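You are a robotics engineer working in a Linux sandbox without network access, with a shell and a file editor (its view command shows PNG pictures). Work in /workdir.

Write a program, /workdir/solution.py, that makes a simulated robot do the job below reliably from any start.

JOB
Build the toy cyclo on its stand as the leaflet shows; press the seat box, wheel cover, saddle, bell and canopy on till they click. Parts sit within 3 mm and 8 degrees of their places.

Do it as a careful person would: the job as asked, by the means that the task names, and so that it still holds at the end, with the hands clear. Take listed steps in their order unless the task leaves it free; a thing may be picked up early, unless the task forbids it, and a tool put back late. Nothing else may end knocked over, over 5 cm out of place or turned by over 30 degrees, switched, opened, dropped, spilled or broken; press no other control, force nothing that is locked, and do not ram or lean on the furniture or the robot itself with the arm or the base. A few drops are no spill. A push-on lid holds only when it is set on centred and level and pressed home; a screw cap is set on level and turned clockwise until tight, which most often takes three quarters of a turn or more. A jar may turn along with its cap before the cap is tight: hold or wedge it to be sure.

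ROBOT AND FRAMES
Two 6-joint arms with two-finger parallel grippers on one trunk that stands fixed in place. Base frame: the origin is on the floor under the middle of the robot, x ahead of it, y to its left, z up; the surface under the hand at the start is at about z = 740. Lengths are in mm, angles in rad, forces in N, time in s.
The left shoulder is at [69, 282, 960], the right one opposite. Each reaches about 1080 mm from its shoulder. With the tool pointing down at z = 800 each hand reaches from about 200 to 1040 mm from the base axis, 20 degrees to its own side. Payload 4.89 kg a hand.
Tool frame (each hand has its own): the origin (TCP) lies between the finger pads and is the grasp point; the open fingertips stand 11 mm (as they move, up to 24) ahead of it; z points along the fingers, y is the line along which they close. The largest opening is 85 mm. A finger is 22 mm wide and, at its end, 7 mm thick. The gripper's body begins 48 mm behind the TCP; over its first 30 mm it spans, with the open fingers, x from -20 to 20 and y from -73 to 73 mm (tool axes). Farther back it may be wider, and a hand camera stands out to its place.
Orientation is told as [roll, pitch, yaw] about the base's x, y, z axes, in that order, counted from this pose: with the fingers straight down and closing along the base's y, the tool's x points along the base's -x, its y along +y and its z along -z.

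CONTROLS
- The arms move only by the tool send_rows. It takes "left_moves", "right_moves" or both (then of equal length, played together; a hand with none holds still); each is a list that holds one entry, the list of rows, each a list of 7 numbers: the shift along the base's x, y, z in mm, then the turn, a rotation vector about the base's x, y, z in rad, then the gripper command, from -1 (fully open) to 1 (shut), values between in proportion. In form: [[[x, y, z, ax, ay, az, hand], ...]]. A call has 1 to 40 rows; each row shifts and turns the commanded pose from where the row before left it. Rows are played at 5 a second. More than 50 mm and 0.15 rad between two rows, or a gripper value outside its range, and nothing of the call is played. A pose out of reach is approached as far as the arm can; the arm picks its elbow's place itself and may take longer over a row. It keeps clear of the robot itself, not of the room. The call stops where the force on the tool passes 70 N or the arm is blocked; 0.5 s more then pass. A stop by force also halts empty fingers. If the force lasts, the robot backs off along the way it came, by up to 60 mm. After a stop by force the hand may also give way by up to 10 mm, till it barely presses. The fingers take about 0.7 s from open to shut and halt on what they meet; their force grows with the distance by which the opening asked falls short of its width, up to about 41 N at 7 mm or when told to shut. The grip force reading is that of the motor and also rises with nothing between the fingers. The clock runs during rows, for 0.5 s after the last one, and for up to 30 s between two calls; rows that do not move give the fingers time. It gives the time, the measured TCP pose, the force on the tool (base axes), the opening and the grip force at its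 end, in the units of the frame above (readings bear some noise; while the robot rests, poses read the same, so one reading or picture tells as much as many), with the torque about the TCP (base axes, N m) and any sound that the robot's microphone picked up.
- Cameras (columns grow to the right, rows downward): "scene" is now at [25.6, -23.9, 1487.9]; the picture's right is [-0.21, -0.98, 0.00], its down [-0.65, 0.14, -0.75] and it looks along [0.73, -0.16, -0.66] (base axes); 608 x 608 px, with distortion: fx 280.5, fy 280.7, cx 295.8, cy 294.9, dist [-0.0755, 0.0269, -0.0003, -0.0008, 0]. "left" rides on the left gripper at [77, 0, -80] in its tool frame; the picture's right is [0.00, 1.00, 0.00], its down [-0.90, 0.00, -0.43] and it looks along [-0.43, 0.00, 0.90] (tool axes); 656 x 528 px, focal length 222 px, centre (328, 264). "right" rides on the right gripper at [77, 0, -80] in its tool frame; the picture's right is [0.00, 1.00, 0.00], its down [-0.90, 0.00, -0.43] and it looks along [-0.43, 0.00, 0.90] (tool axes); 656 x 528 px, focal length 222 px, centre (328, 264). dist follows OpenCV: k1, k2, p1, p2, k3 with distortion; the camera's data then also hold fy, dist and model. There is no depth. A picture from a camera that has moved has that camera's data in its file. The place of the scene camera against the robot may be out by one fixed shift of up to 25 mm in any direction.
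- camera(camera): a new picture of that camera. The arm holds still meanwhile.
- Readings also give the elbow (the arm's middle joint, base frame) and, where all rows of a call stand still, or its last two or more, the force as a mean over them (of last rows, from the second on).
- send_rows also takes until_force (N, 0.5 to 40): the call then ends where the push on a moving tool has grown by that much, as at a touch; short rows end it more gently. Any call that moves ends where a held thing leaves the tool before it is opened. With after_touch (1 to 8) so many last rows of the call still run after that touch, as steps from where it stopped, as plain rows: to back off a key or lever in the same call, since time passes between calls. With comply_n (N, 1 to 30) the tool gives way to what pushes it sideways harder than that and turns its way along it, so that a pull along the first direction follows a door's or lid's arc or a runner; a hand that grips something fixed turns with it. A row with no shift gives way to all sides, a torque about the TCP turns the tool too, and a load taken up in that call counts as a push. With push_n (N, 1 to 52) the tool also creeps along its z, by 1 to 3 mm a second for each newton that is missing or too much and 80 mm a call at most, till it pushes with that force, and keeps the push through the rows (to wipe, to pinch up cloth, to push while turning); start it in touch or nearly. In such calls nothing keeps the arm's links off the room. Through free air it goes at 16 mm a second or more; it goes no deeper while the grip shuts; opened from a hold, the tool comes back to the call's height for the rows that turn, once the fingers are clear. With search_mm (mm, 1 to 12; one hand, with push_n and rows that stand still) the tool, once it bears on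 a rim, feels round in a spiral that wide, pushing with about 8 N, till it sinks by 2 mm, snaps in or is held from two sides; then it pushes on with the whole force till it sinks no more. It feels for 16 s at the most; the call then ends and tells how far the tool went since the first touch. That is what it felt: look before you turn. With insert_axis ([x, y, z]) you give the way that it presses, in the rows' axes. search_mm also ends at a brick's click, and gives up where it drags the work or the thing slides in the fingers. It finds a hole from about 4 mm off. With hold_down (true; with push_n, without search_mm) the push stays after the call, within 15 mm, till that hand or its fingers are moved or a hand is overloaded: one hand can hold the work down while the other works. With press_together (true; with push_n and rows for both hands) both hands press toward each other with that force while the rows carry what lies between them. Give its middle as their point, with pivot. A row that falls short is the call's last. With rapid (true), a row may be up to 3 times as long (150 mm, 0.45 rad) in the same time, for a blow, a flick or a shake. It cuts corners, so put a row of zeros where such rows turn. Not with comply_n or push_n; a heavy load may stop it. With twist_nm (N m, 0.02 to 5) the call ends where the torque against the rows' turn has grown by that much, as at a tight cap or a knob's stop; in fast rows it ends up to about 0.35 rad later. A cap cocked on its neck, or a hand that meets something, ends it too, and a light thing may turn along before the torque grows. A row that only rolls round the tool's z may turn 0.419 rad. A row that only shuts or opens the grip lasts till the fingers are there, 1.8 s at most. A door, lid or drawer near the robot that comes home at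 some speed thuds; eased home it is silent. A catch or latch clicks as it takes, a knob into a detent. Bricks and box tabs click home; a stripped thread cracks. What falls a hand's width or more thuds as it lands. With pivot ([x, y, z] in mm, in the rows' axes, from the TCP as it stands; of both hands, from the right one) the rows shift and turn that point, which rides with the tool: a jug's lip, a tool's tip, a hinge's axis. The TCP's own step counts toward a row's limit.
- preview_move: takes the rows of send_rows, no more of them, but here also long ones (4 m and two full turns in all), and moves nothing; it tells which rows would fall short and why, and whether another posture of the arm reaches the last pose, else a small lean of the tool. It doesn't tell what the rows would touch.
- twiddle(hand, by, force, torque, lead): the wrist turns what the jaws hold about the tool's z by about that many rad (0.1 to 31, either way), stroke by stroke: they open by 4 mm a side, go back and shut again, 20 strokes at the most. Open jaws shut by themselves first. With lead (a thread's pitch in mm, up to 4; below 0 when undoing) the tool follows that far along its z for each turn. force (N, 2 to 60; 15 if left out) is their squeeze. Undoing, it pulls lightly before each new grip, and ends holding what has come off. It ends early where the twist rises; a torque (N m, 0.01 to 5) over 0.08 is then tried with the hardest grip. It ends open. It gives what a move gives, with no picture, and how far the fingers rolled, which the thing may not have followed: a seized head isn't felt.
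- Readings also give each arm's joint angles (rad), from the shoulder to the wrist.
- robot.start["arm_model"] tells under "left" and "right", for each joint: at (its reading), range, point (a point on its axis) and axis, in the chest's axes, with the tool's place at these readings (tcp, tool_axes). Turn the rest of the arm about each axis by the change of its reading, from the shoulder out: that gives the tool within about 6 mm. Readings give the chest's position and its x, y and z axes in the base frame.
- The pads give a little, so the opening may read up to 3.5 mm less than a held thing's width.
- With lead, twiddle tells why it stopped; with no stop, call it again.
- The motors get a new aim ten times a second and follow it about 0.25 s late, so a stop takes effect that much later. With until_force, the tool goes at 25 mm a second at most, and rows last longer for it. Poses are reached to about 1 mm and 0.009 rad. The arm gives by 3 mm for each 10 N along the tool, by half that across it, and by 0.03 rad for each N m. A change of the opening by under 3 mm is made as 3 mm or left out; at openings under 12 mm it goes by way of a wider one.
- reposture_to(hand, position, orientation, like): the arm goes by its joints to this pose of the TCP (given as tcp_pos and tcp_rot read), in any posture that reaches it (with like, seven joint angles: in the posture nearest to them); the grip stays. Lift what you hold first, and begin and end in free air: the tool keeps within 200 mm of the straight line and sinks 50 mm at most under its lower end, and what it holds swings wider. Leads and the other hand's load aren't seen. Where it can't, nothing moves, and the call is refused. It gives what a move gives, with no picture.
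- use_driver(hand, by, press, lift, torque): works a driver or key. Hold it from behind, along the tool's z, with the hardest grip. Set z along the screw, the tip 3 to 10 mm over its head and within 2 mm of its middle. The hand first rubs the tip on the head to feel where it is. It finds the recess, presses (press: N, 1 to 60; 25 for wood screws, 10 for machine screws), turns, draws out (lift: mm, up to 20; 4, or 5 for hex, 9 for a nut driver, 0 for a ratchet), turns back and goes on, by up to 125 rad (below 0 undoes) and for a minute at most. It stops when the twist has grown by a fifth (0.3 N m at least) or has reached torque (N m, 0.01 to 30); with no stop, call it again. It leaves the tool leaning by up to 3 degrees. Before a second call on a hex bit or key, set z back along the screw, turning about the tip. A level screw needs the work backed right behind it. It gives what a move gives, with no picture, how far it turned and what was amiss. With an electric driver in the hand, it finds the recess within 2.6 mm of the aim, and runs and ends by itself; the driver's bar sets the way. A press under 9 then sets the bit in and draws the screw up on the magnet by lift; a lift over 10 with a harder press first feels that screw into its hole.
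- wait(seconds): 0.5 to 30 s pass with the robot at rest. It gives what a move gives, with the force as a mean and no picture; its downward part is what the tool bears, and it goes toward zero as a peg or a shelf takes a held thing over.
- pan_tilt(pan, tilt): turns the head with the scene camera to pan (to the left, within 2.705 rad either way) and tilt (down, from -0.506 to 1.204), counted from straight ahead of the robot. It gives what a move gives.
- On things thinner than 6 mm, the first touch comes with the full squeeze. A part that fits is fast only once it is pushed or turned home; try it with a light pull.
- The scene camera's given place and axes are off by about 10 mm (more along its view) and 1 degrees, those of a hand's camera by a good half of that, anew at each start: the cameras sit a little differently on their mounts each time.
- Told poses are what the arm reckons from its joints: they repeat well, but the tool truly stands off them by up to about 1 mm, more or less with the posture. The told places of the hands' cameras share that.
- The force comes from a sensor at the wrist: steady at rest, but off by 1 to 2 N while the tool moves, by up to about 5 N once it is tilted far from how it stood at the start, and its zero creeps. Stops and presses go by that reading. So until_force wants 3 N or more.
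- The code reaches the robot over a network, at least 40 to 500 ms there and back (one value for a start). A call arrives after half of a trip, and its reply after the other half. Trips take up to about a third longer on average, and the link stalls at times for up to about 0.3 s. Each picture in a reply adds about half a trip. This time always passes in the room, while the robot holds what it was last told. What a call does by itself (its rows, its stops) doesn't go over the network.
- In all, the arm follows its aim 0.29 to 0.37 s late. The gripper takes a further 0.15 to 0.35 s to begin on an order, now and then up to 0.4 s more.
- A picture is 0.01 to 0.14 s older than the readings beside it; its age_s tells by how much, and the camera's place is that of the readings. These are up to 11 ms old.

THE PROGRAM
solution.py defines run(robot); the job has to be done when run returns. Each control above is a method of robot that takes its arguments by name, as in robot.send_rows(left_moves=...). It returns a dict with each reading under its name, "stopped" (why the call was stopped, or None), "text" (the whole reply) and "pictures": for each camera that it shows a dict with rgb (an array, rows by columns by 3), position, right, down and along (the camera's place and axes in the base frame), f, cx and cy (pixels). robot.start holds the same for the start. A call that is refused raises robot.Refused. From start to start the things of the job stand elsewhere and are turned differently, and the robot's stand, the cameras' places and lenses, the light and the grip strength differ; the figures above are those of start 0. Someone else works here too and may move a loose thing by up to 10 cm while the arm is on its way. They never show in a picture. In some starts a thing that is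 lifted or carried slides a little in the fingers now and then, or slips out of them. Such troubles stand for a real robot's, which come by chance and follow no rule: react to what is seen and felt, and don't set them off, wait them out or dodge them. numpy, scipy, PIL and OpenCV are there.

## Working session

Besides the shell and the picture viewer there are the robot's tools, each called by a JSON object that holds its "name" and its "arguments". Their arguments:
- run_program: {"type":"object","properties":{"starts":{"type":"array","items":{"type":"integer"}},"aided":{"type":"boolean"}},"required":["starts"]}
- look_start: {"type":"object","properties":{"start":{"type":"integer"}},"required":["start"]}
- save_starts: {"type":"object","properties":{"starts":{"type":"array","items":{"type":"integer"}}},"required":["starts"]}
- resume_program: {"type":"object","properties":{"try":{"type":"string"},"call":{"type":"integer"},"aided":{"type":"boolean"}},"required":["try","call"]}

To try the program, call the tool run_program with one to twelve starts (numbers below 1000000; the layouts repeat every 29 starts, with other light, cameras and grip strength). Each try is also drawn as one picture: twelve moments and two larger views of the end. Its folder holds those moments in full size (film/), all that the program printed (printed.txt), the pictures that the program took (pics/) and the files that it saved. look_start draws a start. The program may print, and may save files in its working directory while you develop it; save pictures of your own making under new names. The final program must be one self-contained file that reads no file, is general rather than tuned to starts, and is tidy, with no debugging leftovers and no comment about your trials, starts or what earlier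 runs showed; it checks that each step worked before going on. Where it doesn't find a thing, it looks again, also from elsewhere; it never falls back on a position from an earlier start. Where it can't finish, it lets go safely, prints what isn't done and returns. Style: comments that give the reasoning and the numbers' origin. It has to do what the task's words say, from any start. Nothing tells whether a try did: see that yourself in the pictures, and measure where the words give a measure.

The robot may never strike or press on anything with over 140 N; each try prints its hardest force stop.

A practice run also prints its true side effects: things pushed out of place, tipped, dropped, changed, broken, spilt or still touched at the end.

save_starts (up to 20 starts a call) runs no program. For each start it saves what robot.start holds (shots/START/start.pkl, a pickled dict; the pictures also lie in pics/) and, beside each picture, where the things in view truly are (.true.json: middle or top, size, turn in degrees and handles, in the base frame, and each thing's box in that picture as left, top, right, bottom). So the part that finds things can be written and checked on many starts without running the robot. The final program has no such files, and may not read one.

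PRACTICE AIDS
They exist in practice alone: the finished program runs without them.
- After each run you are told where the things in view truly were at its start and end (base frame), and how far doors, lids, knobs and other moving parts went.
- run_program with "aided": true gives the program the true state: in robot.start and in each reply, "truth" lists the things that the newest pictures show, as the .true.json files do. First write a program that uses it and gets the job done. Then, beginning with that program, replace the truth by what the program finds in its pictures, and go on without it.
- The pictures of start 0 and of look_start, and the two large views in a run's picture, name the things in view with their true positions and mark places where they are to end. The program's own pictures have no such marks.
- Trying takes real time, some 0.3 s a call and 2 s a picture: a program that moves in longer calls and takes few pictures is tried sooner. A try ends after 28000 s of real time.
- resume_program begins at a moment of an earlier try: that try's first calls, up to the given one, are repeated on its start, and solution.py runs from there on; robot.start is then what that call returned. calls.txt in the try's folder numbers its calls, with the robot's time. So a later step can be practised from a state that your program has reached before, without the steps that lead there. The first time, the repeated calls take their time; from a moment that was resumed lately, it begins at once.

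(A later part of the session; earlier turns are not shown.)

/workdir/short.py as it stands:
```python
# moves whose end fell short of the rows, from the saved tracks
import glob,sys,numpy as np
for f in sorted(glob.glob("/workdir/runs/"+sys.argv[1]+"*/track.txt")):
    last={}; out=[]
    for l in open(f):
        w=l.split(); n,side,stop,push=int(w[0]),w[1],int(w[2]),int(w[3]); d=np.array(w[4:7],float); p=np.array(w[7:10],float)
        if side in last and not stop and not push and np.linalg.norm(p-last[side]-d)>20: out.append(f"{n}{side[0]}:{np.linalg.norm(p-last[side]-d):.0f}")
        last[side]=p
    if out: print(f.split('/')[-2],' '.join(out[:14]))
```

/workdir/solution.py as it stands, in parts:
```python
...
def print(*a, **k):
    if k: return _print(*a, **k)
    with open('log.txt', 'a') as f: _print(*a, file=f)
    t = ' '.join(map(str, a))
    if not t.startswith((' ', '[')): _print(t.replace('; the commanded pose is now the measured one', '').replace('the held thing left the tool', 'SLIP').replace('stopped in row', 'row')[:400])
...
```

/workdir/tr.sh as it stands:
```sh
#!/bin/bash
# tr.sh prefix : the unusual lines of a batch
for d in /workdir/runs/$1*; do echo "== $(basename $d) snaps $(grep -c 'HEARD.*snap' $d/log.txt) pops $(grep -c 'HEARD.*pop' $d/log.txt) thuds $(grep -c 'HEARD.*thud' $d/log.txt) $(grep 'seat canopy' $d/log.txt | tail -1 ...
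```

{"name": "run_program", "arguments": {"starts": [173,174,175,176,177,178,179,180]}}

```text
start 173: the program ran to its end; ended at 989 s after 384 calls; force stops 0; side effects: none; picture: runs/062_start173/film.png
truly, at the start (base frame, mm): cyclo frame middle [666.0, 153.0, 753.0], turned -2.0 degrees; front wheel pair middle [765.0, 324.0, 786.0], turned -90.0 degrees; pedal crank middle [575.0, 326.0, 786.0], turned -90.0 degrees; single wheel middle [660.0, 326.0, 786.0], turned -90.0 degrees; footrest middle [752.0, -210.0, 760.0], turned 163.0 degrees; handlebar middle [628.0, -394.0, 784.0], turned -95.0 degrees; seat pad middle [691.0, -499.0, 748.0], turned -88.0 degrees; backrest middle [827.0, -300.0, 784.0], turned -154.0 degrees; seat box middle [456.0, -95.0, 759.0], turned 65.0 degrees; wheel cover middle [588.0, -578.0, 761.0], turned -147.0 degrees; saddle middle [446.0, -260.0, 753.0], turned -175.0 degrees; bell middle [565.0, -243.0, 748.0], turned -64.0 degrees; canopy middle [790.0, -14.0, 749.0], turned 123.0 degrees
truly, at the end (base frame, mm): cyclo frame middle [620.0, -45.0, 797.0], turned -90.0 degrees; front wheel pair middle [619.0, 32.0, 795.0], turned -90.0 degrees; pedal crank middle [620.0, -74.0, 795.0], turned -90.0 degrees; single wheel middle [620.0, -164.0, 795.0], turned -90.0 degrees; footrest middle [621.0, 93.0, 820.0], turned -90.0 degrees; handlebar middle [620.0, -30.0, 844.0], turned -90.0 degrees; seat pad middle [620.0, 38.0, 836.0], turned 180.0 degrees; backrest middle [620.0, 6.0, 872.0], turned -91.0 degrees; seat box middle [620.0, 30.0, 819.0], turned -90.0 degrees; wheel cover middle [619.0, -163.0, 821.0], turned -90.0 degrees; saddle middle [620.0, -71.0, 834.0], turned -90.0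 degrees; bell middle [620.0, -30.0, 888.0], turned -63.0 degrees; canopy middle [621.0, 37.0, 917.0], turned -91.0 degrees
bell: row 22 (right hand): SLIP
The cyclo is built.
calls 384 sim 989s real 925s off: []

start 174: the program ran to its end; ended at 811 s after 355 calls; force stops 0; side effects: none; picture: runs/062_start174/film.png
truly, at the start (base frame, mm): cyclo frame middle [610.0, 113.0, 753.0], turned 174.0 degrees; front wheel pair middle [815.0, 275.0, 786.0], turned -90.0 degrees; pedal crank middle [625.0, 276.0, 786.0], turned -90.0 degrees; single wheel middle [710.0, 276.0, 786.0], turned -90.0 degrees; footrest middle [802.0, -330.0, 760.0], turned 121.0 degrees; handlebar middle [753.0, -401.0, 784.0], turned -113.0 degrees; seat pad middle [805.0, -45.0, 748.0], turned -30.0 degrees; backrest middle [786.0, -209.0, 784.0], turned -107.0 degrees; seat box middle [879.0, -179.0, 759.0], turned 82.0 degrees; wheel cover middle [855.0, -503.0, 761.0], turned 166.0 degrees; saddle middle [722.0, -554.0, 753.0], turned 111.0 degrees; bell middle [630.0, -460.0, 748.0], turned 117.0 degrees; canopy middle [830.0, 73.0, 749.0], turned 20.0 degrees
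truly, at the end (base frame, mm): cyclo frame middle [670.0, -95.0, 797.0], turned -90.0 degrees; front wheel pair middle [668.0, -18.0, 795.0], turned -91.0 degrees; pedal crank middle [670.0, -123.0, 795.0], turned -91.0 degrees; single wheel middle [670.0, -213.0, 795.0], turned -91.0 degrees; footrest middle [670.0, 43.0, 820.0], turned -91.0 degrees; handlebar middle [670.0, -80.0, 844.0], turned 90.0 degrees; seat pad middle [670.0, -12.0, 837.0], turned -90.0 degrees; backrest middle [670.0, -44.0, 873.0], turned -91.0 degrees; seat box middle [670.0, -20.0, 819.0], turned -90.0 degrees; wheel cover middle [669.0, -213.0, 821.0], turned 90.0 degrees; saddle middle [670.0, -121.0, 834.0], turned -90.0 degrees; bell middle [670.0, -80.0, 888.0], turned 17.0 degrees; canopy middle [671.0, -13.0, 918.0], turned -91.0 degrees
The cyclo is built.
calls 355 sim 810s real 768s off: []

start 175: the program ran to its end; ended at 857 s after 357 calls; force stops 0; side effects: none; picture: runs/062_start175/film.png
truly, at the start (base frame, mm): cyclo frame middle [592.0, 362.0, 753.0], turned -63.0 degrees; front wheel pair middle [865.0, 375.0, 786.0], turned -90.0 degrees; pedal crank middle [675.0, 376.0, 786.0], turned -90.0 degrees; single wheel middle [760.0, 376.0, 786.0], turned -90.0 degrees; footrest middle [788.0, -229.0, 760.0], turned -151.0 degrees; handlebar middle [765.0, -340.0, 784.0], turned -89.0 degrees; seat pad middle [831.0, -445.0, 748.0], turned -149.0 degrees; backrest middle [947.0, -349.0, 784.0], turned 0.0 degrees; seat box middle [688.0, -479.0, 759.0], turned 24.0 degrees; wheel cover middle [897.0, 18.0, 761.0], turned -20.0 degrees; saddle middle [575.0, -230.0, 753.0], turned 1.0 degrees; bell middle [684.0, -197.0,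 748.0], turned 101.0 degrees; canopy middle [911.0, 200.0, 749.0], turned -93.0 degrees
truly, at the end (base frame, mm): cyclo frame middle [720.0, 6.0, 797.0], turned -90.0 degrees; front wheel pair middle [721.0, 83.0, 795.0], turned -90.0 degrees; pedal crank middle [719.0, -22.0, 795.0], turned -90.0 degrees; single wheel middle [719.0, -113.0, 795.0], turned -90.0 degrees; footrest middle [720.0, 143.0, 820.0], turned -90.0 degrees; handlebar middle [720.0, 21.0, 844.0], turned -90.0 degrees; seat pad middle [721.0, 88.0, 836.0], turned 90.0 degrees; backrest middle [720.0, 56.0, 872.0], turned -92.0 degrees; seat box middle [720.0, 80.0, 819.0], turned -91.0 degrees; wheel cover middle [719.0, -113.0, 821.0], turned -90.0 degrees; saddle middle [720.0, -21.0, 834.0], turned -90.0 degrees; bell middle [720.0, 21.0, 888.0], turned -35.0 degrees; canopy middle [721.0, 87.0, 918.0], turned -92.0 degrees
The cyclo is built.
calls 357 sim 856s real 838s off: []

start 176: the program ran to its end; ended at 781 s after 352 calls; force stops 0; side effects: none; picture: runs/062_start176/film.png
truly, at the start (base frame, mm): cyclo frame middle [636.0, 250.0, 753.0], turned 160.0 degrees; front wheel pair middle [715.0, 424.0, 786.0], turned -90.0 degrees; pedal crank middle [525.0, 426.0, 786.0], turned -90.0 degrees; single wheel middle [610.0, 426.0, 786.0], turned -90.0 degrees; footrest middle [598.0, -207.0, 760.0], turned -82.0 degrees; handlebar middle [536.0, -268.0, 784.0], turned -103.0 degrees; seat pad middle [767.0, -204.0, 748.0], turned 173.0 degrees; backrest middle [679.0, -193.0, 784.0], turned 127.0 degrees; seat box middle [419.0, -15.0, 759.0], turned -161.0 degrees; wheel cover middle [446.0, -347.0, 761.0], turned -156.0 degrees;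 saddle middle [638.0, -408.0, 753.0], turned -30.0 degrees; bell middle [711.0, -298.0, 748.0], turned 36.0 degrees; canopy middle [684.0, 39.0, 749.0], turned -84.0 degrees
truly, at the end (base frame, mm): cyclo frame middle [570.0, 55.0, 797.0], turned -90.0 degrees; front wheel pair middle [570.0, 131.0, 795.0], turned -90.0 degrees; pedal crank middle [569.0, 27.0, 795.0], turned -91.0 degrees; single wheel middle [569.0, -64.0, 795.0], turned -90.0 degrees; footrest middle [571.0, 192.0, 820.0], turned -90.0 degrees; handlebar middle [570.0, 69.0, 844.0], turned 90.0 degrees; seat pad middle [570.0, 138.0, 837.0], turned 89.0 degrees; backrest middle [570.0, 105.0, 873.0], turned -91.0 degrees; seat box middle [570.0, 130.0, 819.0], turned -90.0 degrees; wheel cover middle [569.0, -63.0, 821.0], turned 90.0 degrees; saddle middle [570.0, 29.0, 834.0], turned -90.0 degrees; bell middle [570.0, 69.0, 888.0], turned 108.0 degrees; canopy middle [571.0, 137.0, 918.0], turned -91.0 degrees
The cyclo is built.
calls 352 sim 781s real 726s off: []

start 177: the program ran to its end; ended at 928 s after 344 calls; force stops 0; side effects: none; picture: runs/062_start177/film.png
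truly, at the start (base frame, mm): cyclo frame middle [488.0, 177.0, 753.0], turned -84.0 degrees; front wheel pair middle [765.0, 374.0, 786.0], turned -90.0 degrees; pedal crank middle [575.0, 376.0, 786.0], turned -90.0 degrees; single wheel middle [660.0, 376.0, 786.0], turned -90.0 degrees; footrest middle [892.0, -225.0, 760.0], turned -55.0 degrees; handlebar middle [667.0, -397.0, 784.0], turned -72.0 degrees; seat pad middle [913.0, -357.0, 748.0], turned 124.0 degrees; backrest middle [708.0, -313.0, 784.0], turned 136.0 degrees; seat box middle [738.0, -226.0, 759.0], turned 99.0 degrees; wheel cover middle [780.0, 40.0, 761.0], turned 30.0 degrees; saddle middle [570.0, -272.0, 753.0], turned -19.0 degrees; bell middle [828.0, -289.0, 748.0], turned 46.0 degrees; canopy middle [463.0, -45.0, 749.0], turned -35.0 degrees
truly, at the end (base frame, mm): cyclo frame middle [620.0, 6.0, 797.0], turned -90.0 degrees; front wheel pair middle [620.0, 83.0, 795.0], turned -91.0 degrees; pedal crank middle [620.0, -23.0, 795.0], turned -90.0 degrees; single wheel middle [619.0, -112.0, 795.0], turned -91.0 degrees; footrest middle [621.0, 143.0, 820.0], turned -90.0 degrees; handlebar middle [620.0, 20.0, 844.0], turned -90.0 degrees; seat pad middle [621.0, 88.0, 837.0], turned 0.0 degrees; backrest middle [620.0, 56.0, 873.0], turned -91.0 degrees; seat box middle [620.0, 80.0, 819.0], turned -90.0 degrees; wheel cover middle [619.0, -113.0, 821.0], turned -90.0 degrees; saddle middle [620.0, -21.0, 834.0], turned -90.0 degrees; bell middle [620.0, 20.0, 888.0], turned -71.0 degrees; canopy middle [621.0, 87.0, 918.0], turned -91.0 degrees
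The cyclo is built.
calls 344 sim 928s real 844s off: []

start 178: the program ran to its end; ended at 823 s after 384 calls; force stops 0; side effects: none; picture: runs/062_start178/film.png
truly, at the start (base frame, mm): cyclo frame middle [493.0, 109.0, 753.0], turned -149.0 degrees; front wheel pair middle [815.0, 324.0, 786.0], turned -90.0 degrees; pedal crank middle [625.0, 326.0, 786.0], turned -90.0 degrees; single wheel middle [710.0, 326.0, 786.0], turned -90.0 degrees; footrest middle [770.0, -107.0, 760.0], turned 155.0 degrees; handlebar middle [835.0, -316.0, 784.0], turned -88.0 degrees; seat pad middle [728.0, -295.0, 748.0], turned -130.0 degrees; backrest middle [619.0, -279.0, 784.0], turned 76.0 degrees; seat box middle [578.0, -420.0, 759.0], turned -125.0 degrees; wheel cover middle [540.0, -180.0, 761.0], turned 163.0 degrees; saddle middle [877.0, -151.0, 753.0], turned 31.0 degrees; bell middle [918.0, -234.0, 748.0], turned -41.0 degrees; canopy middle [785.0, 187.0, 749.0], turned -144.0 degrees; leaflet middle [1054.0, -97.0, 873.0], turned -89.0 degrees
truly, at the end (base frame, mm): cyclo frame middle [670.0, -45.0, 797.0], turned -90.0 degrees; front wheel pair middle [670.0, 32.0, 795.0], turned -90.0 degrees; pedal crank middle [670.0, -74.0, 795.0], turned -90.0 degrees; single wheel middle [670.0, -163.0, 795.0], turned -90.0 degrees; footrest middle [670.0, 92.0, 820.0], turned -90.0 degrees; handlebar middle [669.0, -31.0, 844.0], turned -90.0 degrees; seat pad middle [669.0, 37.0, 837.0], turned 0.0 degrees; backrest middle [670.0, 5.0, 873.0], turned -91.0 degrees; seat box middle [670.0, 30.0, 819.0], turned -90.0 degrees; wheel cover middle [669.0, -163.0, 821.0], turned 90.0 degrees; saddle middle [670.0, -71.0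, 834.0], turned -90.0 degrees; bell middle [669.0, -31.0, 888.0], turned -131.0 degrees; canopy middle [670.0, 37.0, 918.0], turned -91.0 degrees
The cyclo is built.
calls 384 sim 823s real 828s off: []

start 179: the program ran to its end; ended at 847 s after 371 calls; force stops 0; side effects: none; picture: runs/062_start179/film.png
truly, at the start (base frame, mm): cyclo frame middle [461.0, 168.0, 753.0], turned 28.0 degrees; front wheel pair middle [715.0, 374.0, 786.0], turned -90.0 degrees; pedal crank middle [525.0, 376.0, 786.0], turned -90.0 degrees; single wheel middle [610.0, 376.0, 786.0], turned -90.0 degrees; footrest middle [716.0, 259.0, 760.0], turned -76.0 degrees; handlebar middle [544.0, -392.0, 784.0], turned -98.0 degrees; seat pad middle [872.0, -225.0, 748.0], turned 60.0 degrees; backrest middle [659.0, -207.0, 784.0], turned -113.0 degrees; seat box middle [348.0, -371.0, 759.0], turned 76.0 degrees; wheel cover middle [744.0, -83.0, 761.0], turned -164.0 degrees; saddle middle [790.0, -417.0, 753.0], turned -3.0 degrees; bell middle [433.0, -357.0, 748.0], turned -116.0 degrees; canopy middle [695.0, 25.0, 749.0], turned -101.0 degrees
truly, at the end (base frame, mm): cyclo frame middle [570.0, 5.0, 797.0], turned -90.0 degrees; front wheel pair middle [570.0, 82.0, 795.0], turned -91.0 degrees; pedal crank middle [569.0, -23.0, 795.0], turned -90.0 degrees; single wheel middle [569.0, -113.0, 795.0], turned -90.0 degrees; footrest middle [571.0, 142.0, 820.0], turned -91.0 degrees; handlebar middle [570.0, 20.0, 844.0], turned 90.0 degrees; seat pad middle [571.0, 88.0, 837.0], turned 89.0 degrees; backrest middle [571.0, 55.0, 873.0], turned -91.0 degrees; seat box middle [570.0, 80.0, 819.0], turned -90.0 degrees; wheel cover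 middle [569.0, -113.0, 821.0], turned -90.0 degrees; saddle middle [570.0, -21.0, 834.0], turned -91.0 degrees; bell middle [570.0, 20.0, 888.0], turned -54.0 degrees; canopy middle [572.0, 87.0, 918.0], turned -92.0 degrees
frame: the fingers closed to 0 mm, not 22, on the frame
seat box: the seat box isn't where it was
The cyclo is built.
calls 371 sim 847s real 800s off: []

start 180: the program ran to its end; ended at 786 s after 359 calls; force stops 0; side effects: none; picture: runs/062_start180/film.png
truly, at the start (base frame, mm): cyclo frame middle [631.0, 245.0, 753.0], turned -6.0 degrees; front wheel pair middle [765.0, 374.0, 786.0], turned -90.0 degrees; pedal crank middle [575.0, 376.0, 786.0], turned -90.0 degrees; single wheel middle [660.0, 376.0, 786.0], turned -90.0 degrees; footrest middle [655.0, -277.0, 760.0], turned -133.0 degrees; handlebar middle [625.0, -365.0, 784.0], turned -123.0 degrees; seat pad middle [831.0, -43.0, 748.0], turned 79.0 degrees; backrest middle [724.0, 38.0, 784.0], turned 39.0 degrees; seat box middle [666.0, -459.0, 759.0], turned 127.0 degrees; wheel cover middle [455.0, -377.0, 761.0], turned -133.0 degrees; saddle middle [840.0, -137.0, 753.0], turned 58.0 degrees; canopy middle [416.0, 3.0, 749.0], turned 69.0 degrees
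truly, at the end (base frame, mm): cyclo frame middle [620.0, 5.0, 797.0], turned -90.0 degrees; front wheel pair middle [621.0, 81.0, 795.0], turned -90.0 degrees; pedal crank middle [621.0, -23.0, 795.0], turned -90.0 degrees; single wheel middle [620.0, -113.0, 795.0], turned -90.0 degrees; footrest middle [621.0, 143.0, 820.0], turned -90.0 degrees; handlebar middle [621.0, 20.0, 844.0], turned 90.0 degrees; seat pad middle [621.0, 88.0, 837.0], turned 0.0 degrees; backrest middle [621.0, 55.0, 873.0], turned -91.0 degrees; seat box middle [620.0, 80.0, 819.0], turned -90.0 degrees; wheel cover middle [620.0, -113.0, 821.0], turned 90.0 degrees; saddle middle [620.0, -21.0, 834.0], turned -90.0 degrees; bell middle [621.0, 20.0, 888.0], turned 141.0 degrees; canopy middle [622.0, 87.0, 918.0], turned -91.0 degrees
The cyclo is built.
calls 359 sim 786s real 761s off: []
```

```bash
cd /workdir; python short.py 062; ./tr.sh 062 | cut -c1-60
```

```text
== 062_start173 snaps 6 pops 1 thuds 1 [-0.49  0.7  -0.99] [
== 062_start174 snaps 5 pops 0 thuds 0 [-1.03  1.57 -1.26] [
== 062_start175 snaps 5 pops 0 thuds 0 [-0.09  0.24 -0.17] [
== 062_start176 snaps 5 pops 0 thuds 0 [-0.1   0.    0.14] [
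== 062_start177 snaps 5 pops 0 thuds 0 [-0.12 -0.03 -0.05] [
== 062_start178 snaps 5 pops 0 thuds 0 [-0.4   0.84 -0.7 ] [
== 062_start179 snaps 5 pops 0 thuds 0 [0.02 0.47 0.03] [-0.
== 062_start180 snaps 5 pops 0 thuds 0 [0.12 0.08 0.41] [-0.
```

{"name": "run_program", "arguments": {"starts": [181,182,183,184,185,186,187,188]}}

```text
start 181: the program ran to its end; ended at 884 s after 390 calls; force stops 0; side effects: none; picture: runs/063_start181/film.png
truly, at the start (base frame, mm): cyclo frame middle [941.0, 79.0, 753.0], turned -87.0 degrees; front wheel pair middle [865.0, 424.0, 786.0], turned -90.0 degrees; pedal crank middle [675.0, 426.0, 786.0], turned -90.0 degrees; single wheel middle [760.0, 426.0, 786.0], turned -90.0 degrees; footrest middle [549.0, -18.0, 760.0], turned -152.0 degrees; handlebar middle [911.0, -212.0, 784.0], turned -94.0 degrees; seat pad middle [847.0, 49.0, 748.0], turned -41.0 degrees; backrest middle [746.0, -245.0, 784.0], turned -121.0 degrees; seat box middle [840.0, -83.0, 759.0], turned 68.0 degrees; wheel cover middle [673.0, -350.0, 761.0], turned -98.0 degrees; saddle middle [621.0, -143.0, 753.0], turned 144.0 degrees; bell middle [928.0, -302.0, 748.0], turned -126.0 degrees; canopy middle [590.0, 204.0, 749.0], turned -114.0 degrees
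truly, at the end (base frame, mm): cyclo frame middle [720.0, 56.0, 797.0], turned -90.0 degrees; front wheel pair middle [721.0, 132.0, 795.0], turned -90.0 degrees; pedal crank middle [720.0, 27.0, 795.0], turned -90.0 degrees; single wheel middle [720.0, -63.0, 795.0], turned -90.0 degrees; footrest middle [721.0, 193.0, 820.0], turned -90.0 degrees; handlebar middle [720.0, 70.0, 844.0], turned 90.0 degrees; seat pad middle [721.0, 138.0, 837.0], turned 180.0 degrees; backrest middle [720.0, 106.0, 873.0], turned -92.0 degrees; seat box middle [720.0, 130.0, 819.0], turned -90.0 degrees; wheel cover middle [720.0, -63.0, 821.0], turned -90.0 degrees; saddle middle [720.0, 29.0, 834.0], turned -90.0 degrees; bell middle [720.0, 70.0, 888.0], turned 153.0 degrees; canopy middle [721.0, 137.0, 918.0], turned -92.0 degrees
seat box: row 7 (right hand): SLIP
The cyclo is built.
calls 390 sim 884s real 757s off: []

start 182: the program ran to its end; ended at 863 s after 408 calls; force stops 0; side effects: none; picture: runs/063_start182/film.png
truly, at the start (base frame, mm): cyclo frame middle [852.0, 159.0, 753.0], turned 7.0 degrees; front wheel pair middle [915.0, 274.0, 786.0], turned -90.0 degrees; pedal crank middle [725.0, 276.0, 786.0], turned -90.0 degrees; single wheel middle [810.0, 276.0, 786.0], turned -90.0 degrees; footrest middle [739.0, -458.0, 760.0], turned 9.0 degrees; handlebar middle [832.0, -450.0, 784.0], turned -127.0 degrees; seat pad middle [961.0, -123.0, 748.0], turned -32.0 degrees; backrest middle [721.0, -306.0, 784.0], turned 0.0 degrees; seat box middle [636.0, -249.0, 759.0], turned -6.0 degrees; wheel cover middle [789.0, -594.0, 761.0], turned -75.0 degrees; saddle middle [958.0, -326.0, 753.0], turned -83.0 degrees;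 bell middle [886.0, -242.0, 748.0], turned -151.0 degrees; canopy middle [950.0, -1.0, 749.0], turned 97.0 degrees
truly, at the end (base frame, mm): cyclo frame middle [770.0, -94.0, 797.0], turned -90.0 degrees; front wheel pair middle [770.0, -18.0, 795.0], turned -91.0 degrees; pedal crank middle [770.0, -123.0, 795.0], turned -90.0 degrees; single wheel middle [769.0, -212.0, 795.0], turned 90.0 degrees; footrest middle [771.0, 43.0, 820.0], turned -90.0 degrees; handlebar middle [770.0, -80.0, 844.0], turned 89.0 degrees; seat pad middle [771.0, -12.0, 837.0], turned 180.0 degrees; backrest middle [770.0, -44.0, 873.0], turned -92.0 degrees; seat box middle [770.0, -20.0, 819.0], turned -90.0 degrees; wheel cover middle [769.0, -213.0, 821.0], turned 90.0 degrees; saddle middle [770.0, -121.0, 834.0], turned -91.0 degrees; bell middle [770.0, -80.0, 888.0], turned -57.0 degrees; canopy middle [771.0, -13.0, 918.0], turned -91.0 degrees
seat box: the fingers closed to 0 mm, not 68, on the seat box
The cyclo is built.
calls 408 sim 863s real 770s off: []

start 183: the program ran to its end; ended at 811 s after 366 calls; force stops 0; side effects: none; picture: runs/063_start183/film.png
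truly, at the start (base frame, mm): cyclo frame middle [540.0, 220.0, 753.0], turned 135.0 degrees; front wheel pair middle [815.0, 224.0, 786.0], turned -90.0 degrees; pedal crank middle [625.0, 226.0, 786.0], turned -90.0 degrees; single wheel middle [710.0, 226.0, 786.0], turned -90.0 degrees; footrest middle [771.0, -300.0, 760.0], turned -109.0 degrees; handlebar middle [618.0, -413.0, 784.0], turned -59.0 degrees; seat pad middle [817.0, -154.0, 748.0], turned 105.0 degrees; backrest middle [751.0, -418.0, 784.0], turned -135.0 degrees; seat box middle [484.0, -380.0, 759.0], turned 156.0 degrees; wheel cover middle [590.0, -518.0, 761.0], turned -173.0 degrees; saddle middle [835.0, -561.0, 753.0], turned 136.0 degrees; bell middle [746.0, -476.0, 748.0], turned -74.0 degrees; canopy middle [773.0, 106.0, 749.0], turned -117.0 degrees
truly, at the end (base frame, mm): cyclo frame middle [670.0, -145.0, 797.0], turned -90.0 degrees; front wheel pair middle [671.0, -68.0, 795.0], turned -91.0 degrees; pedal crank middle [670.0, -174.0, 795.0], turned -90.0 degrees; single wheel middle [669.0, -264.0, 795.0], turned -90.0 degrees; footrest middle [670.0, -8.0, 820.0], turned -90.0 degrees; handlebar middle [670.0, -131.0, 844.0], turned -90.0 degrees; seat pad middle [670.0, -62.0, 837.0], turned -1.0 degrees; backrest middle [670.0, -95.0, 873.0], turned -91.0 degrees; seat box middle [670.0, -70.0, 819.0], turned -90.0 degrees; wheel cover middle [669.0, -263.0, 821.0], turned -90.0 degrees; saddle middle [670.0, -171.0, 834.0], turned -91.0 degrees; bell middle [670.0, -131.0, 888.0], turned 39.0 degrees; canopy middle [671.0, -63.0, 918.0], turned -92.0 degrees
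The cyclo is built.
calls 366 sim 811s real 717s off: []

start 184: the program ran to its end; ended at 839 s after 362 calls; force stops 0; side effects: none; picture: runs/063_start184/film.png
truly, at the start (base frame, mm): cyclo frame middle [570.0, 181.0, 753.0], turned -164.0 degrees; front wheel pair middle [865.0, 324.0, 786.0], turned -90.0 degrees; pedal crank middle [675.0, 326.0, 786.0], turned -90.0 degrees; single wheel middle [760.0, 326.0, 786.0], turned -90.0 degrees; footrest middle [908.0, -323.0, 760.0], turned 170.0 degrees; handlebar middle [726.0, -322.0, 784.0], turned -71.0 degrees; seat pad middle [897.0, 77.0, 748.0], turned -2.0 degrees; backrest middle [847.0, -45.0, 784.0], turned -55.0 degrees; seat box middle [942.0, -188.0, 759.0], turned -147.0 degrees; wheel cover middle [546.0, -82.0, 761.0], turned 79.0 degrees; saddle middle [630.0, -201.0, 753.0], turned -173.0 degrees; bell middle [653.0, -283.0, 748.0], turned -130.0 degrees; canopy middle [937.0, 174.0, 749.0], turned -112.0 degrees
truly, at the end (base frame, mm): cyclo frame middle [720.0, -44.0, 797.0], turned -90.0 degrees; front wheel pair middle [721.0, 32.0, 795.0], turned -91.0 degrees; pedal crank middle [720.0, -72.0, 795.0], turned -90.0 degrees; single wheel middle [720.0, -162.0, 795.0], turned -90.0 degrees; footrest middle [721.0, 93.0, 820.0], turned -90.0 degrees; handlebar middle [721.0, -30.0, 844.0], turned -90.0 degrees; seat pad middle [721.0, 38.0, 837.0], turned 180.0 degrees; backrest middle [721.0, 6.0, 873.0], turned -91.0 degrees; seat box middle [720.0, 30.0, 819.0], turned -90.0 degrees; wheel cover middle [720.0, -163.0, 821.0], turned -90.0 degrees; saddle middle [720.0, -71.0, 834.0], turned -90.0 degrees; bell middle [721.0, -30.0,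 888.0], turned 34.0 degrees; canopy middle [722.0, 37.0, 918.0], turned -92.0 degrees
frame: the saddle lies otherwise than planned
The cyclo is built.
calls 362 sim 839s real 735s off: []

start 185: the program ran to its end; ended at 935 s after 391 calls; force stops 0; side effects: none; picture: runs/063_start185/film.png
truly, at the start (base frame, mm): cyclo frame middle [668.0, 25.0, 753.0], turned -123.0 degrees; front wheel pair middle [915.0, 225.0, 786.0], turned -90.0 degrees; pedal crank middle [725.0, 226.0, 786.0], turned -90.0 degrees; single wheel middle [810.0, 226.0, 786.0], turned -90.0 degrees; footrest middle [944.0, -22.0, 760.0], turned -26.0 degrees; handlebar middle [931.0, -516.0, 784.0], turned -95.0 degrees; seat pad middle [675.0, -307.0, 748.0], turned 87.0 degrees; backrest middle [978.0, -328.0, 784.0], turned 17.0 degrees; seat box middle [894.0, -399.0, 759.0], turned -49.0 degrees; wheel cover middle [901.0, -133.0, 761.0], turned -169.0 degrees; saddle middle [873.0, -674.0, 753.0], turned 84.0 degrees; bell middle [717.0, -576.0, 748.0], turned -137.0 degrees; canopy middle [966.0, 89.0, 749.0], turned -4.0 degrees
truly, at the end (base frame, mm): cyclo frame middle [770.0, -144.0, 797.0], turned -90.0 degrees; front wheel pair middle [768.0, -67.0, 795.0], turned -91.0 degrees; pedal crank middle [770.0, -172.0, 795.0], turned -90.0 degrees; single wheel middle [769.0, -262.0, 795.0], turned 90.0 degrees; footrest middle [770.0, -6.0, 820.0], turned -91.0 degrees; handlebar middle [770.0, -129.0, 844.0], turned 90.0 degrees; seat pad middle [770.0, -61.0, 837.0], turned 0.0 degrees; backrest middle [770.0, -94.0, 873.0], turned -91.0 degrees; seat box middle [770.0, -69.0, 819.0], turned -90.0 degrees; wheel cover middle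 [769.0, -262.0, 821.0], turned 90.0 degrees; saddle middle [770.0, -170.0, 834.0], turned -90.0 degrees; bell middle [770.0, -129.0, 888.0], turned -34.0 degrees; canopy middle [770.0, -62.0, 918.0], turned -91.0 degrees
canopy: the canopy lies otherwise than planned
The cyclo is built.
calls 391 sim 935s real 809s off: []

start 186: the program ran to its end; ended at 848 s after 381 calls; force stops 0; side effects: none; picture: runs/063_start186/film.png
truly, at the start (base frame, mm): cyclo frame middle [767.0, 155.0, 753.0], turned -18.0 degrees; front wheel pair middle [815.0, 324.0, 786.0], turned -90.0 degrees; pedal crank middle [625.0, 326.0, 786.0], turned -90.0 degrees; single wheel middle [710.0, 326.0, 786.0], turned -90.0 degrees; footrest middle [512.0, -119.0, 760.0], turned -40.0 degrees; handlebar middle [749.0, -416.0, 784.0], turned -69.0 degrees; seat pad middle [791.0, -202.0, 748.0], turned -133.0 degrees; backrest middle [813.0, -275.0, 784.0], turned -116.0 degrees; seat box middle [545.0, -321.0, 759.0], turned 48.0 degrees; wheel cover middle [896.0, -370.0, 761.0], turned 77.0 degrees; saddle middle [520.0, -222.0, 753.0], turned -113.0 degrees; bell middle [695.0, -244.0, 748.0], turned -162.0 degrees; canopy middle [841.0, -51.0, 749.0], turned 140.0 degrees
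truly, at the end (base frame, mm): cyclo frame middle [670.0, -45.0, 797.0], turned -90.0 degrees; front wheel pair middle [670.0, 31.0, 795.0], turned -90.0 degrees; pedal crank middle [670.0, -73.0, 795.0], turned -91.0 degrees; single wheel middle [669.0, -164.0, 795.0], turned -90.0 degrees; footrest middle [670.0, 92.0, 820.0], turned -90.0 degrees; handlebar middle [670.0, -30.0, 844.0], turned -90.0 degrees; seat pad middle [670.0, 37.0, 837.0], turned 89.0 degrees; backrest middle [670.0, 5.0, 873.0], turned -92.0 degrees; seat box middle [670.0, 30.0, 819.0], turned -90.0 degrees; wheel cover middle [669.0, -163.0, 821.0], turned 90.0 degrees; saddle middle [670.0, -71.0, 834.0], turned -90.0 degrees; bell middle [670.0, -30.0, 888.0], turned 118.0 degrees; canopy middle [671.0, 37.0, 918.0], turned -91.0 degrees
seat pad: the fingers met something on their way to the seat pad
The cyclo is built.
calls 381 sim 848s real 800s off: []

start 187: the program ran to its end; ended at 878 s after 400 calls; force stops 0; side effects: none; picture: runs/063_start187/film.png
truly, at the start (base frame, mm): cyclo frame middle [742.0, 149.0, 753.0], turned 9.0 degrees; front wheel pair middle [865.0, 275.0, 786.0], turned -90.0 degrees; pedal crank middle [675.0, 276.0, 786.0], turned -90.0 degrees; single wheel middle [760.0, 276.0, 786.0], turned -90.0 degrees; footrest middle [788.0, -330.0, 760.0], turned 165.0 degrees; handlebar middle [830.0, -393.0, 784.0], turned -93.0 degrees; seat pad middle [866.0, -62.0, 748.0], turned 49.0 degrees; backrest middle [827.0, -262.0, 784.0], turned -115.0 degrees; seat box middle [1000.0, -384.0, 759.0], turned 32.0 degrees; wheel cover middle [610.0, -254.0, 761.0], turned 111.0 degrees; saddle middle [687.0, -473.0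, 753.0], turned -23.0 degrees; bell middle [789.0, -469.0, 748.0], turned 12.0 degrees; canopy middle [560.0, -54.0, 749.0], turned 87.0 degrees
truly, at the end (base frame, mm): cyclo frame middle [720.0, -94.0, 797.0], turned -90.0 degrees; front wheel pair middle [721.0, -18.0, 795.0], turned -90.0 degrees; pedal crank middle [720.0, -123.0, 795.0], turned -90.0 degrees; single wheel middle [719.0, -213.0, 795.0], turned -90.0 degrees; footrest middle [721.0, 43.0, 820.0], turned -90.0 degrees; handlebar middle [720.0, -80.0, 844.0], turned 90.0 degrees; seat pad middle [720.0, -12.0, 837.0], turned -90.0 degrees; backrest middle [720.0, -44.0, 873.0], turned -91.0 degrees; seat box middle [720.0, -20.0, 819.0], turned -90.0 degrees; wheel cover middle [719.0, -213.0, 821.0], turned -90.0 degrees; saddle middle [720.0, -121.0, 834.0], turned -91.0 degrees; bell middle [720.0, -80.0, 888.0], turned -80.0 degrees; canopy middle [721.0, -12.0, 918.0], turned -91.0 degrees
handlebar: row 21 (right hand): SLIP
handlebar: the handlebar has slipped from its grasp
The cyclo is built.
calls 400 sim 878s real 809s off: []

start 188: the program ran to its end; ended at 844 s after 377 calls; force stops 0; side effects: none; picture: runs/063_start188/film.png
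truly, at the start (base frame, mm): cyclo frame middle [837.0, 246.0, 753.0], turned 14.0 degrees; front wheel pair middle [865.0, 374.0, 786.0], turned -90.0 degrees; pedal crank middle [675.0, 376.0, 786.0], turned -90.0 degrees; single wheel middle [760.0, 376.0, 786.0], turned -90.0 degrees; footrest middle [934.0, -10.0, 760.0], turned 170.0 degrees; handlebar middle [736.0, -341.0, 784.0], turned -70.0 degrees; seat pad middle [842.0, -47.0, 748.0], turned 103.0 degrees; backrest middle [878.0, -238.0, 784.0], turned -41.0 degrees; seat box middle [950.0, -425.0, 759.0], turned -94.0 degrees; wheel cover middle [496.0, -412.0, 761.0], turned 45.0 degrees; saddle middle [605.0, -474.0, 753.0], turned 167.0 degrees; bell middle [669.0, -224.0, 748.0], turned 9.0 degrees; canopy middle [559.0, 28.0, 749.0], turned 120.0 degrees
truly, at the end (base frame, mm): cyclo frame middle [720.0, 6.0, 797.0], turned -90.0 degrees; front wheel pair middle [719.0, 83.0, 795.0], turned -90.0 degrees; pedal crank middle [720.0, -23.0, 795.0], turned -90.0 degrees; single wheel middle [720.0, -114.0, 795.0], turned -90.0 degrees; footrest middle [720.0, 143.0, 820.0], turned -90.0 degrees; handlebar middle [720.0, 20.0, 844.0], turned -90.0 degrees; seat pad middle [720.0, 88.0, 837.0], turned -90.0 degrees; backrest middle [720.0, 56.0, 873.0], turned -91.0 degrees; seat box middle [720.0, 80.0, 819.0], turned -90.0 degrees; wheel cover middle [720.0, -113.0, 821.0], turned -90.0 degrees; saddle middle [720.0, -21.0, 834.0], turned -90.0 degrees; bell middle [720.0, 20.0, 888.0], turned -135.0 degrees; canopy middle [721.0, 87.0, 918.0], turned -91.0 degrees
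seat pad: the fingers closed to 0 mm, not 50, on the seat pad
The cyclo is built.
calls 377 sim 844s real 734s off: []
```

```bash
cd /workdir; python short.py 063; ./tr.sh 063 | cut -c1-45; grep -n "HEARD\|FINAL" runs/062_start173/log.txt | cut -c1-110 | sed -n 5,26p
```

```text
== 063_start181 snaps 5 pops 0 thuds 0 [-0.09
== 063_start182 snaps 5 pops 0 thuds 0 [-0.21
== 063_start183 snaps 5 pops 0 thuds 0 [0.04 
== 063_start184 snaps 5 pops 0 thuds 0 [-0.31
== 063_start185 snaps 5 pops 0 thuds 0 [-0.5 
== 063_start186 snaps 5 pops 0 thuds 0 [-0.19
== 063_start187 snaps 5 pops 0 thuds 1 [-0.54
== 063_start188 snaps 5 pops 0 thuds 0 [0.27 
11:[106] seat box: right FINAL w=67.6 open 85/82 tilt 0/0 cost 1.5 at [456. -94.] (0.2s)
12:   HEARD 132 snap 12
13:[133] wheel cover: right FINAL w=46.8 open 67/67 tilt 0/0 cost 1.0 at [ 588. -578.] (0.1s)
14:   HEARD 172 snap 30
15:[174] footrest: right FINAL w=53.6 open 74/74 tilt 0/0 cost 1.5 at [ 749. -209.] (0.1s)
17:[210] saddle: right FINAL w=43.2 open 63/63 tilt 0/0 cost 0.9 at [ 453. -300.] (0.1s)
18:   HEARD 236 snap 16
19:[237] seat pad: right FINAL w=49.6 open 70/64 tilt 0/0 cost 1.4 at [ 691. -498.] (0.3s)
20:[258] handlebar: right FINAL w=19.8 open 40/40 tilt 0/0 cost 2.1 at [ 628. -394.] (0.2s)
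21:[276] bell: right FINAL w=17.9 open 32/38 tilt 0/0 cost 1.8 at [ 565. -243.] (2.8s)
22:   HEARD 286 thud 
27:[301] bell: right FINAL w=17.9 open 38/38 tilt 0/0 cost 1.5 at [ 605. -315.] (1.9s)
29:   HEARD 329 snap 16
30:[330] backrest: right FINAL w=53.8 open 74/74 tilt 0/0 cost 0.9 at [ 824. -301.] (0.1s)
32:[349] canopy: left FINAL w=53.8 open 74/74 tilt 0/0 cost 1.3 at [790. -14.] (0.1s)
33:   HEARD 371 snap, pop 22
34:   HEARD 372 snap 30
```

View /workdir/runs/063_start187/film.png

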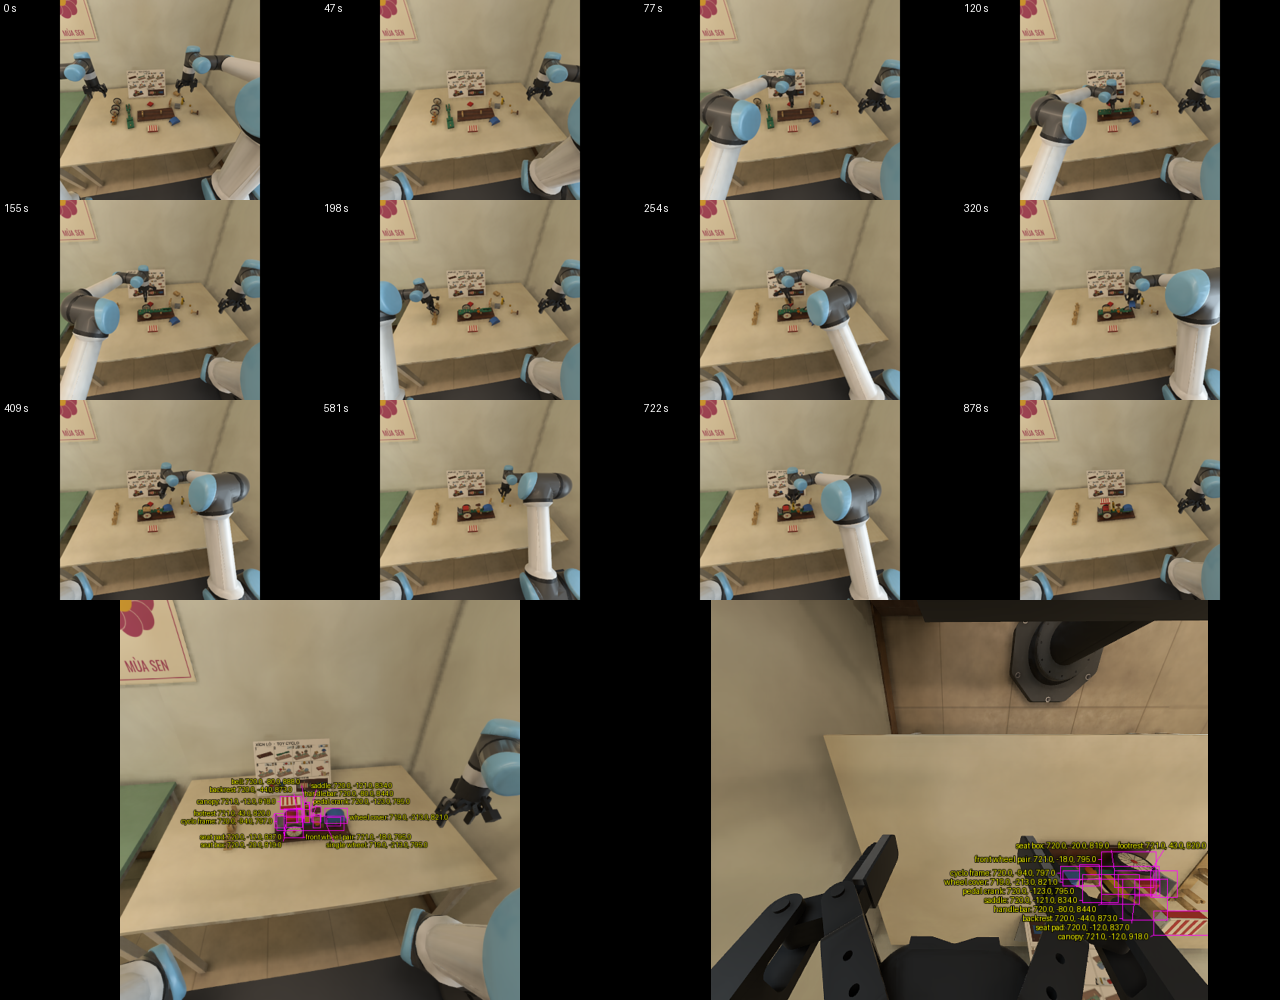

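```bash
cd /workdir && cat mk.sh && ./mk.sh final && wc solution.py && ls src && awk 'length>120' solution.py | wc -l && python -c "import solution; print('ok')"
```

```text
#!/bin/sh
cd /workdir; if [ "$1" = final ]; then cat src/[a-y]_*.py > solution.py; else cat src/[a-z]_*.py > solution.py; fi; python3 -c "import ast;ast.parse(open('solution.py').read())"; wc -l solution.py
2271 solution.py
  2271  15125 116816 solution.py
a_geom.py
b_paint.py
c_parts.py
d_vision.py
e_find.py
f_arm.py
g_plan.py
h_job.py
z_dev.py
0
ok
```

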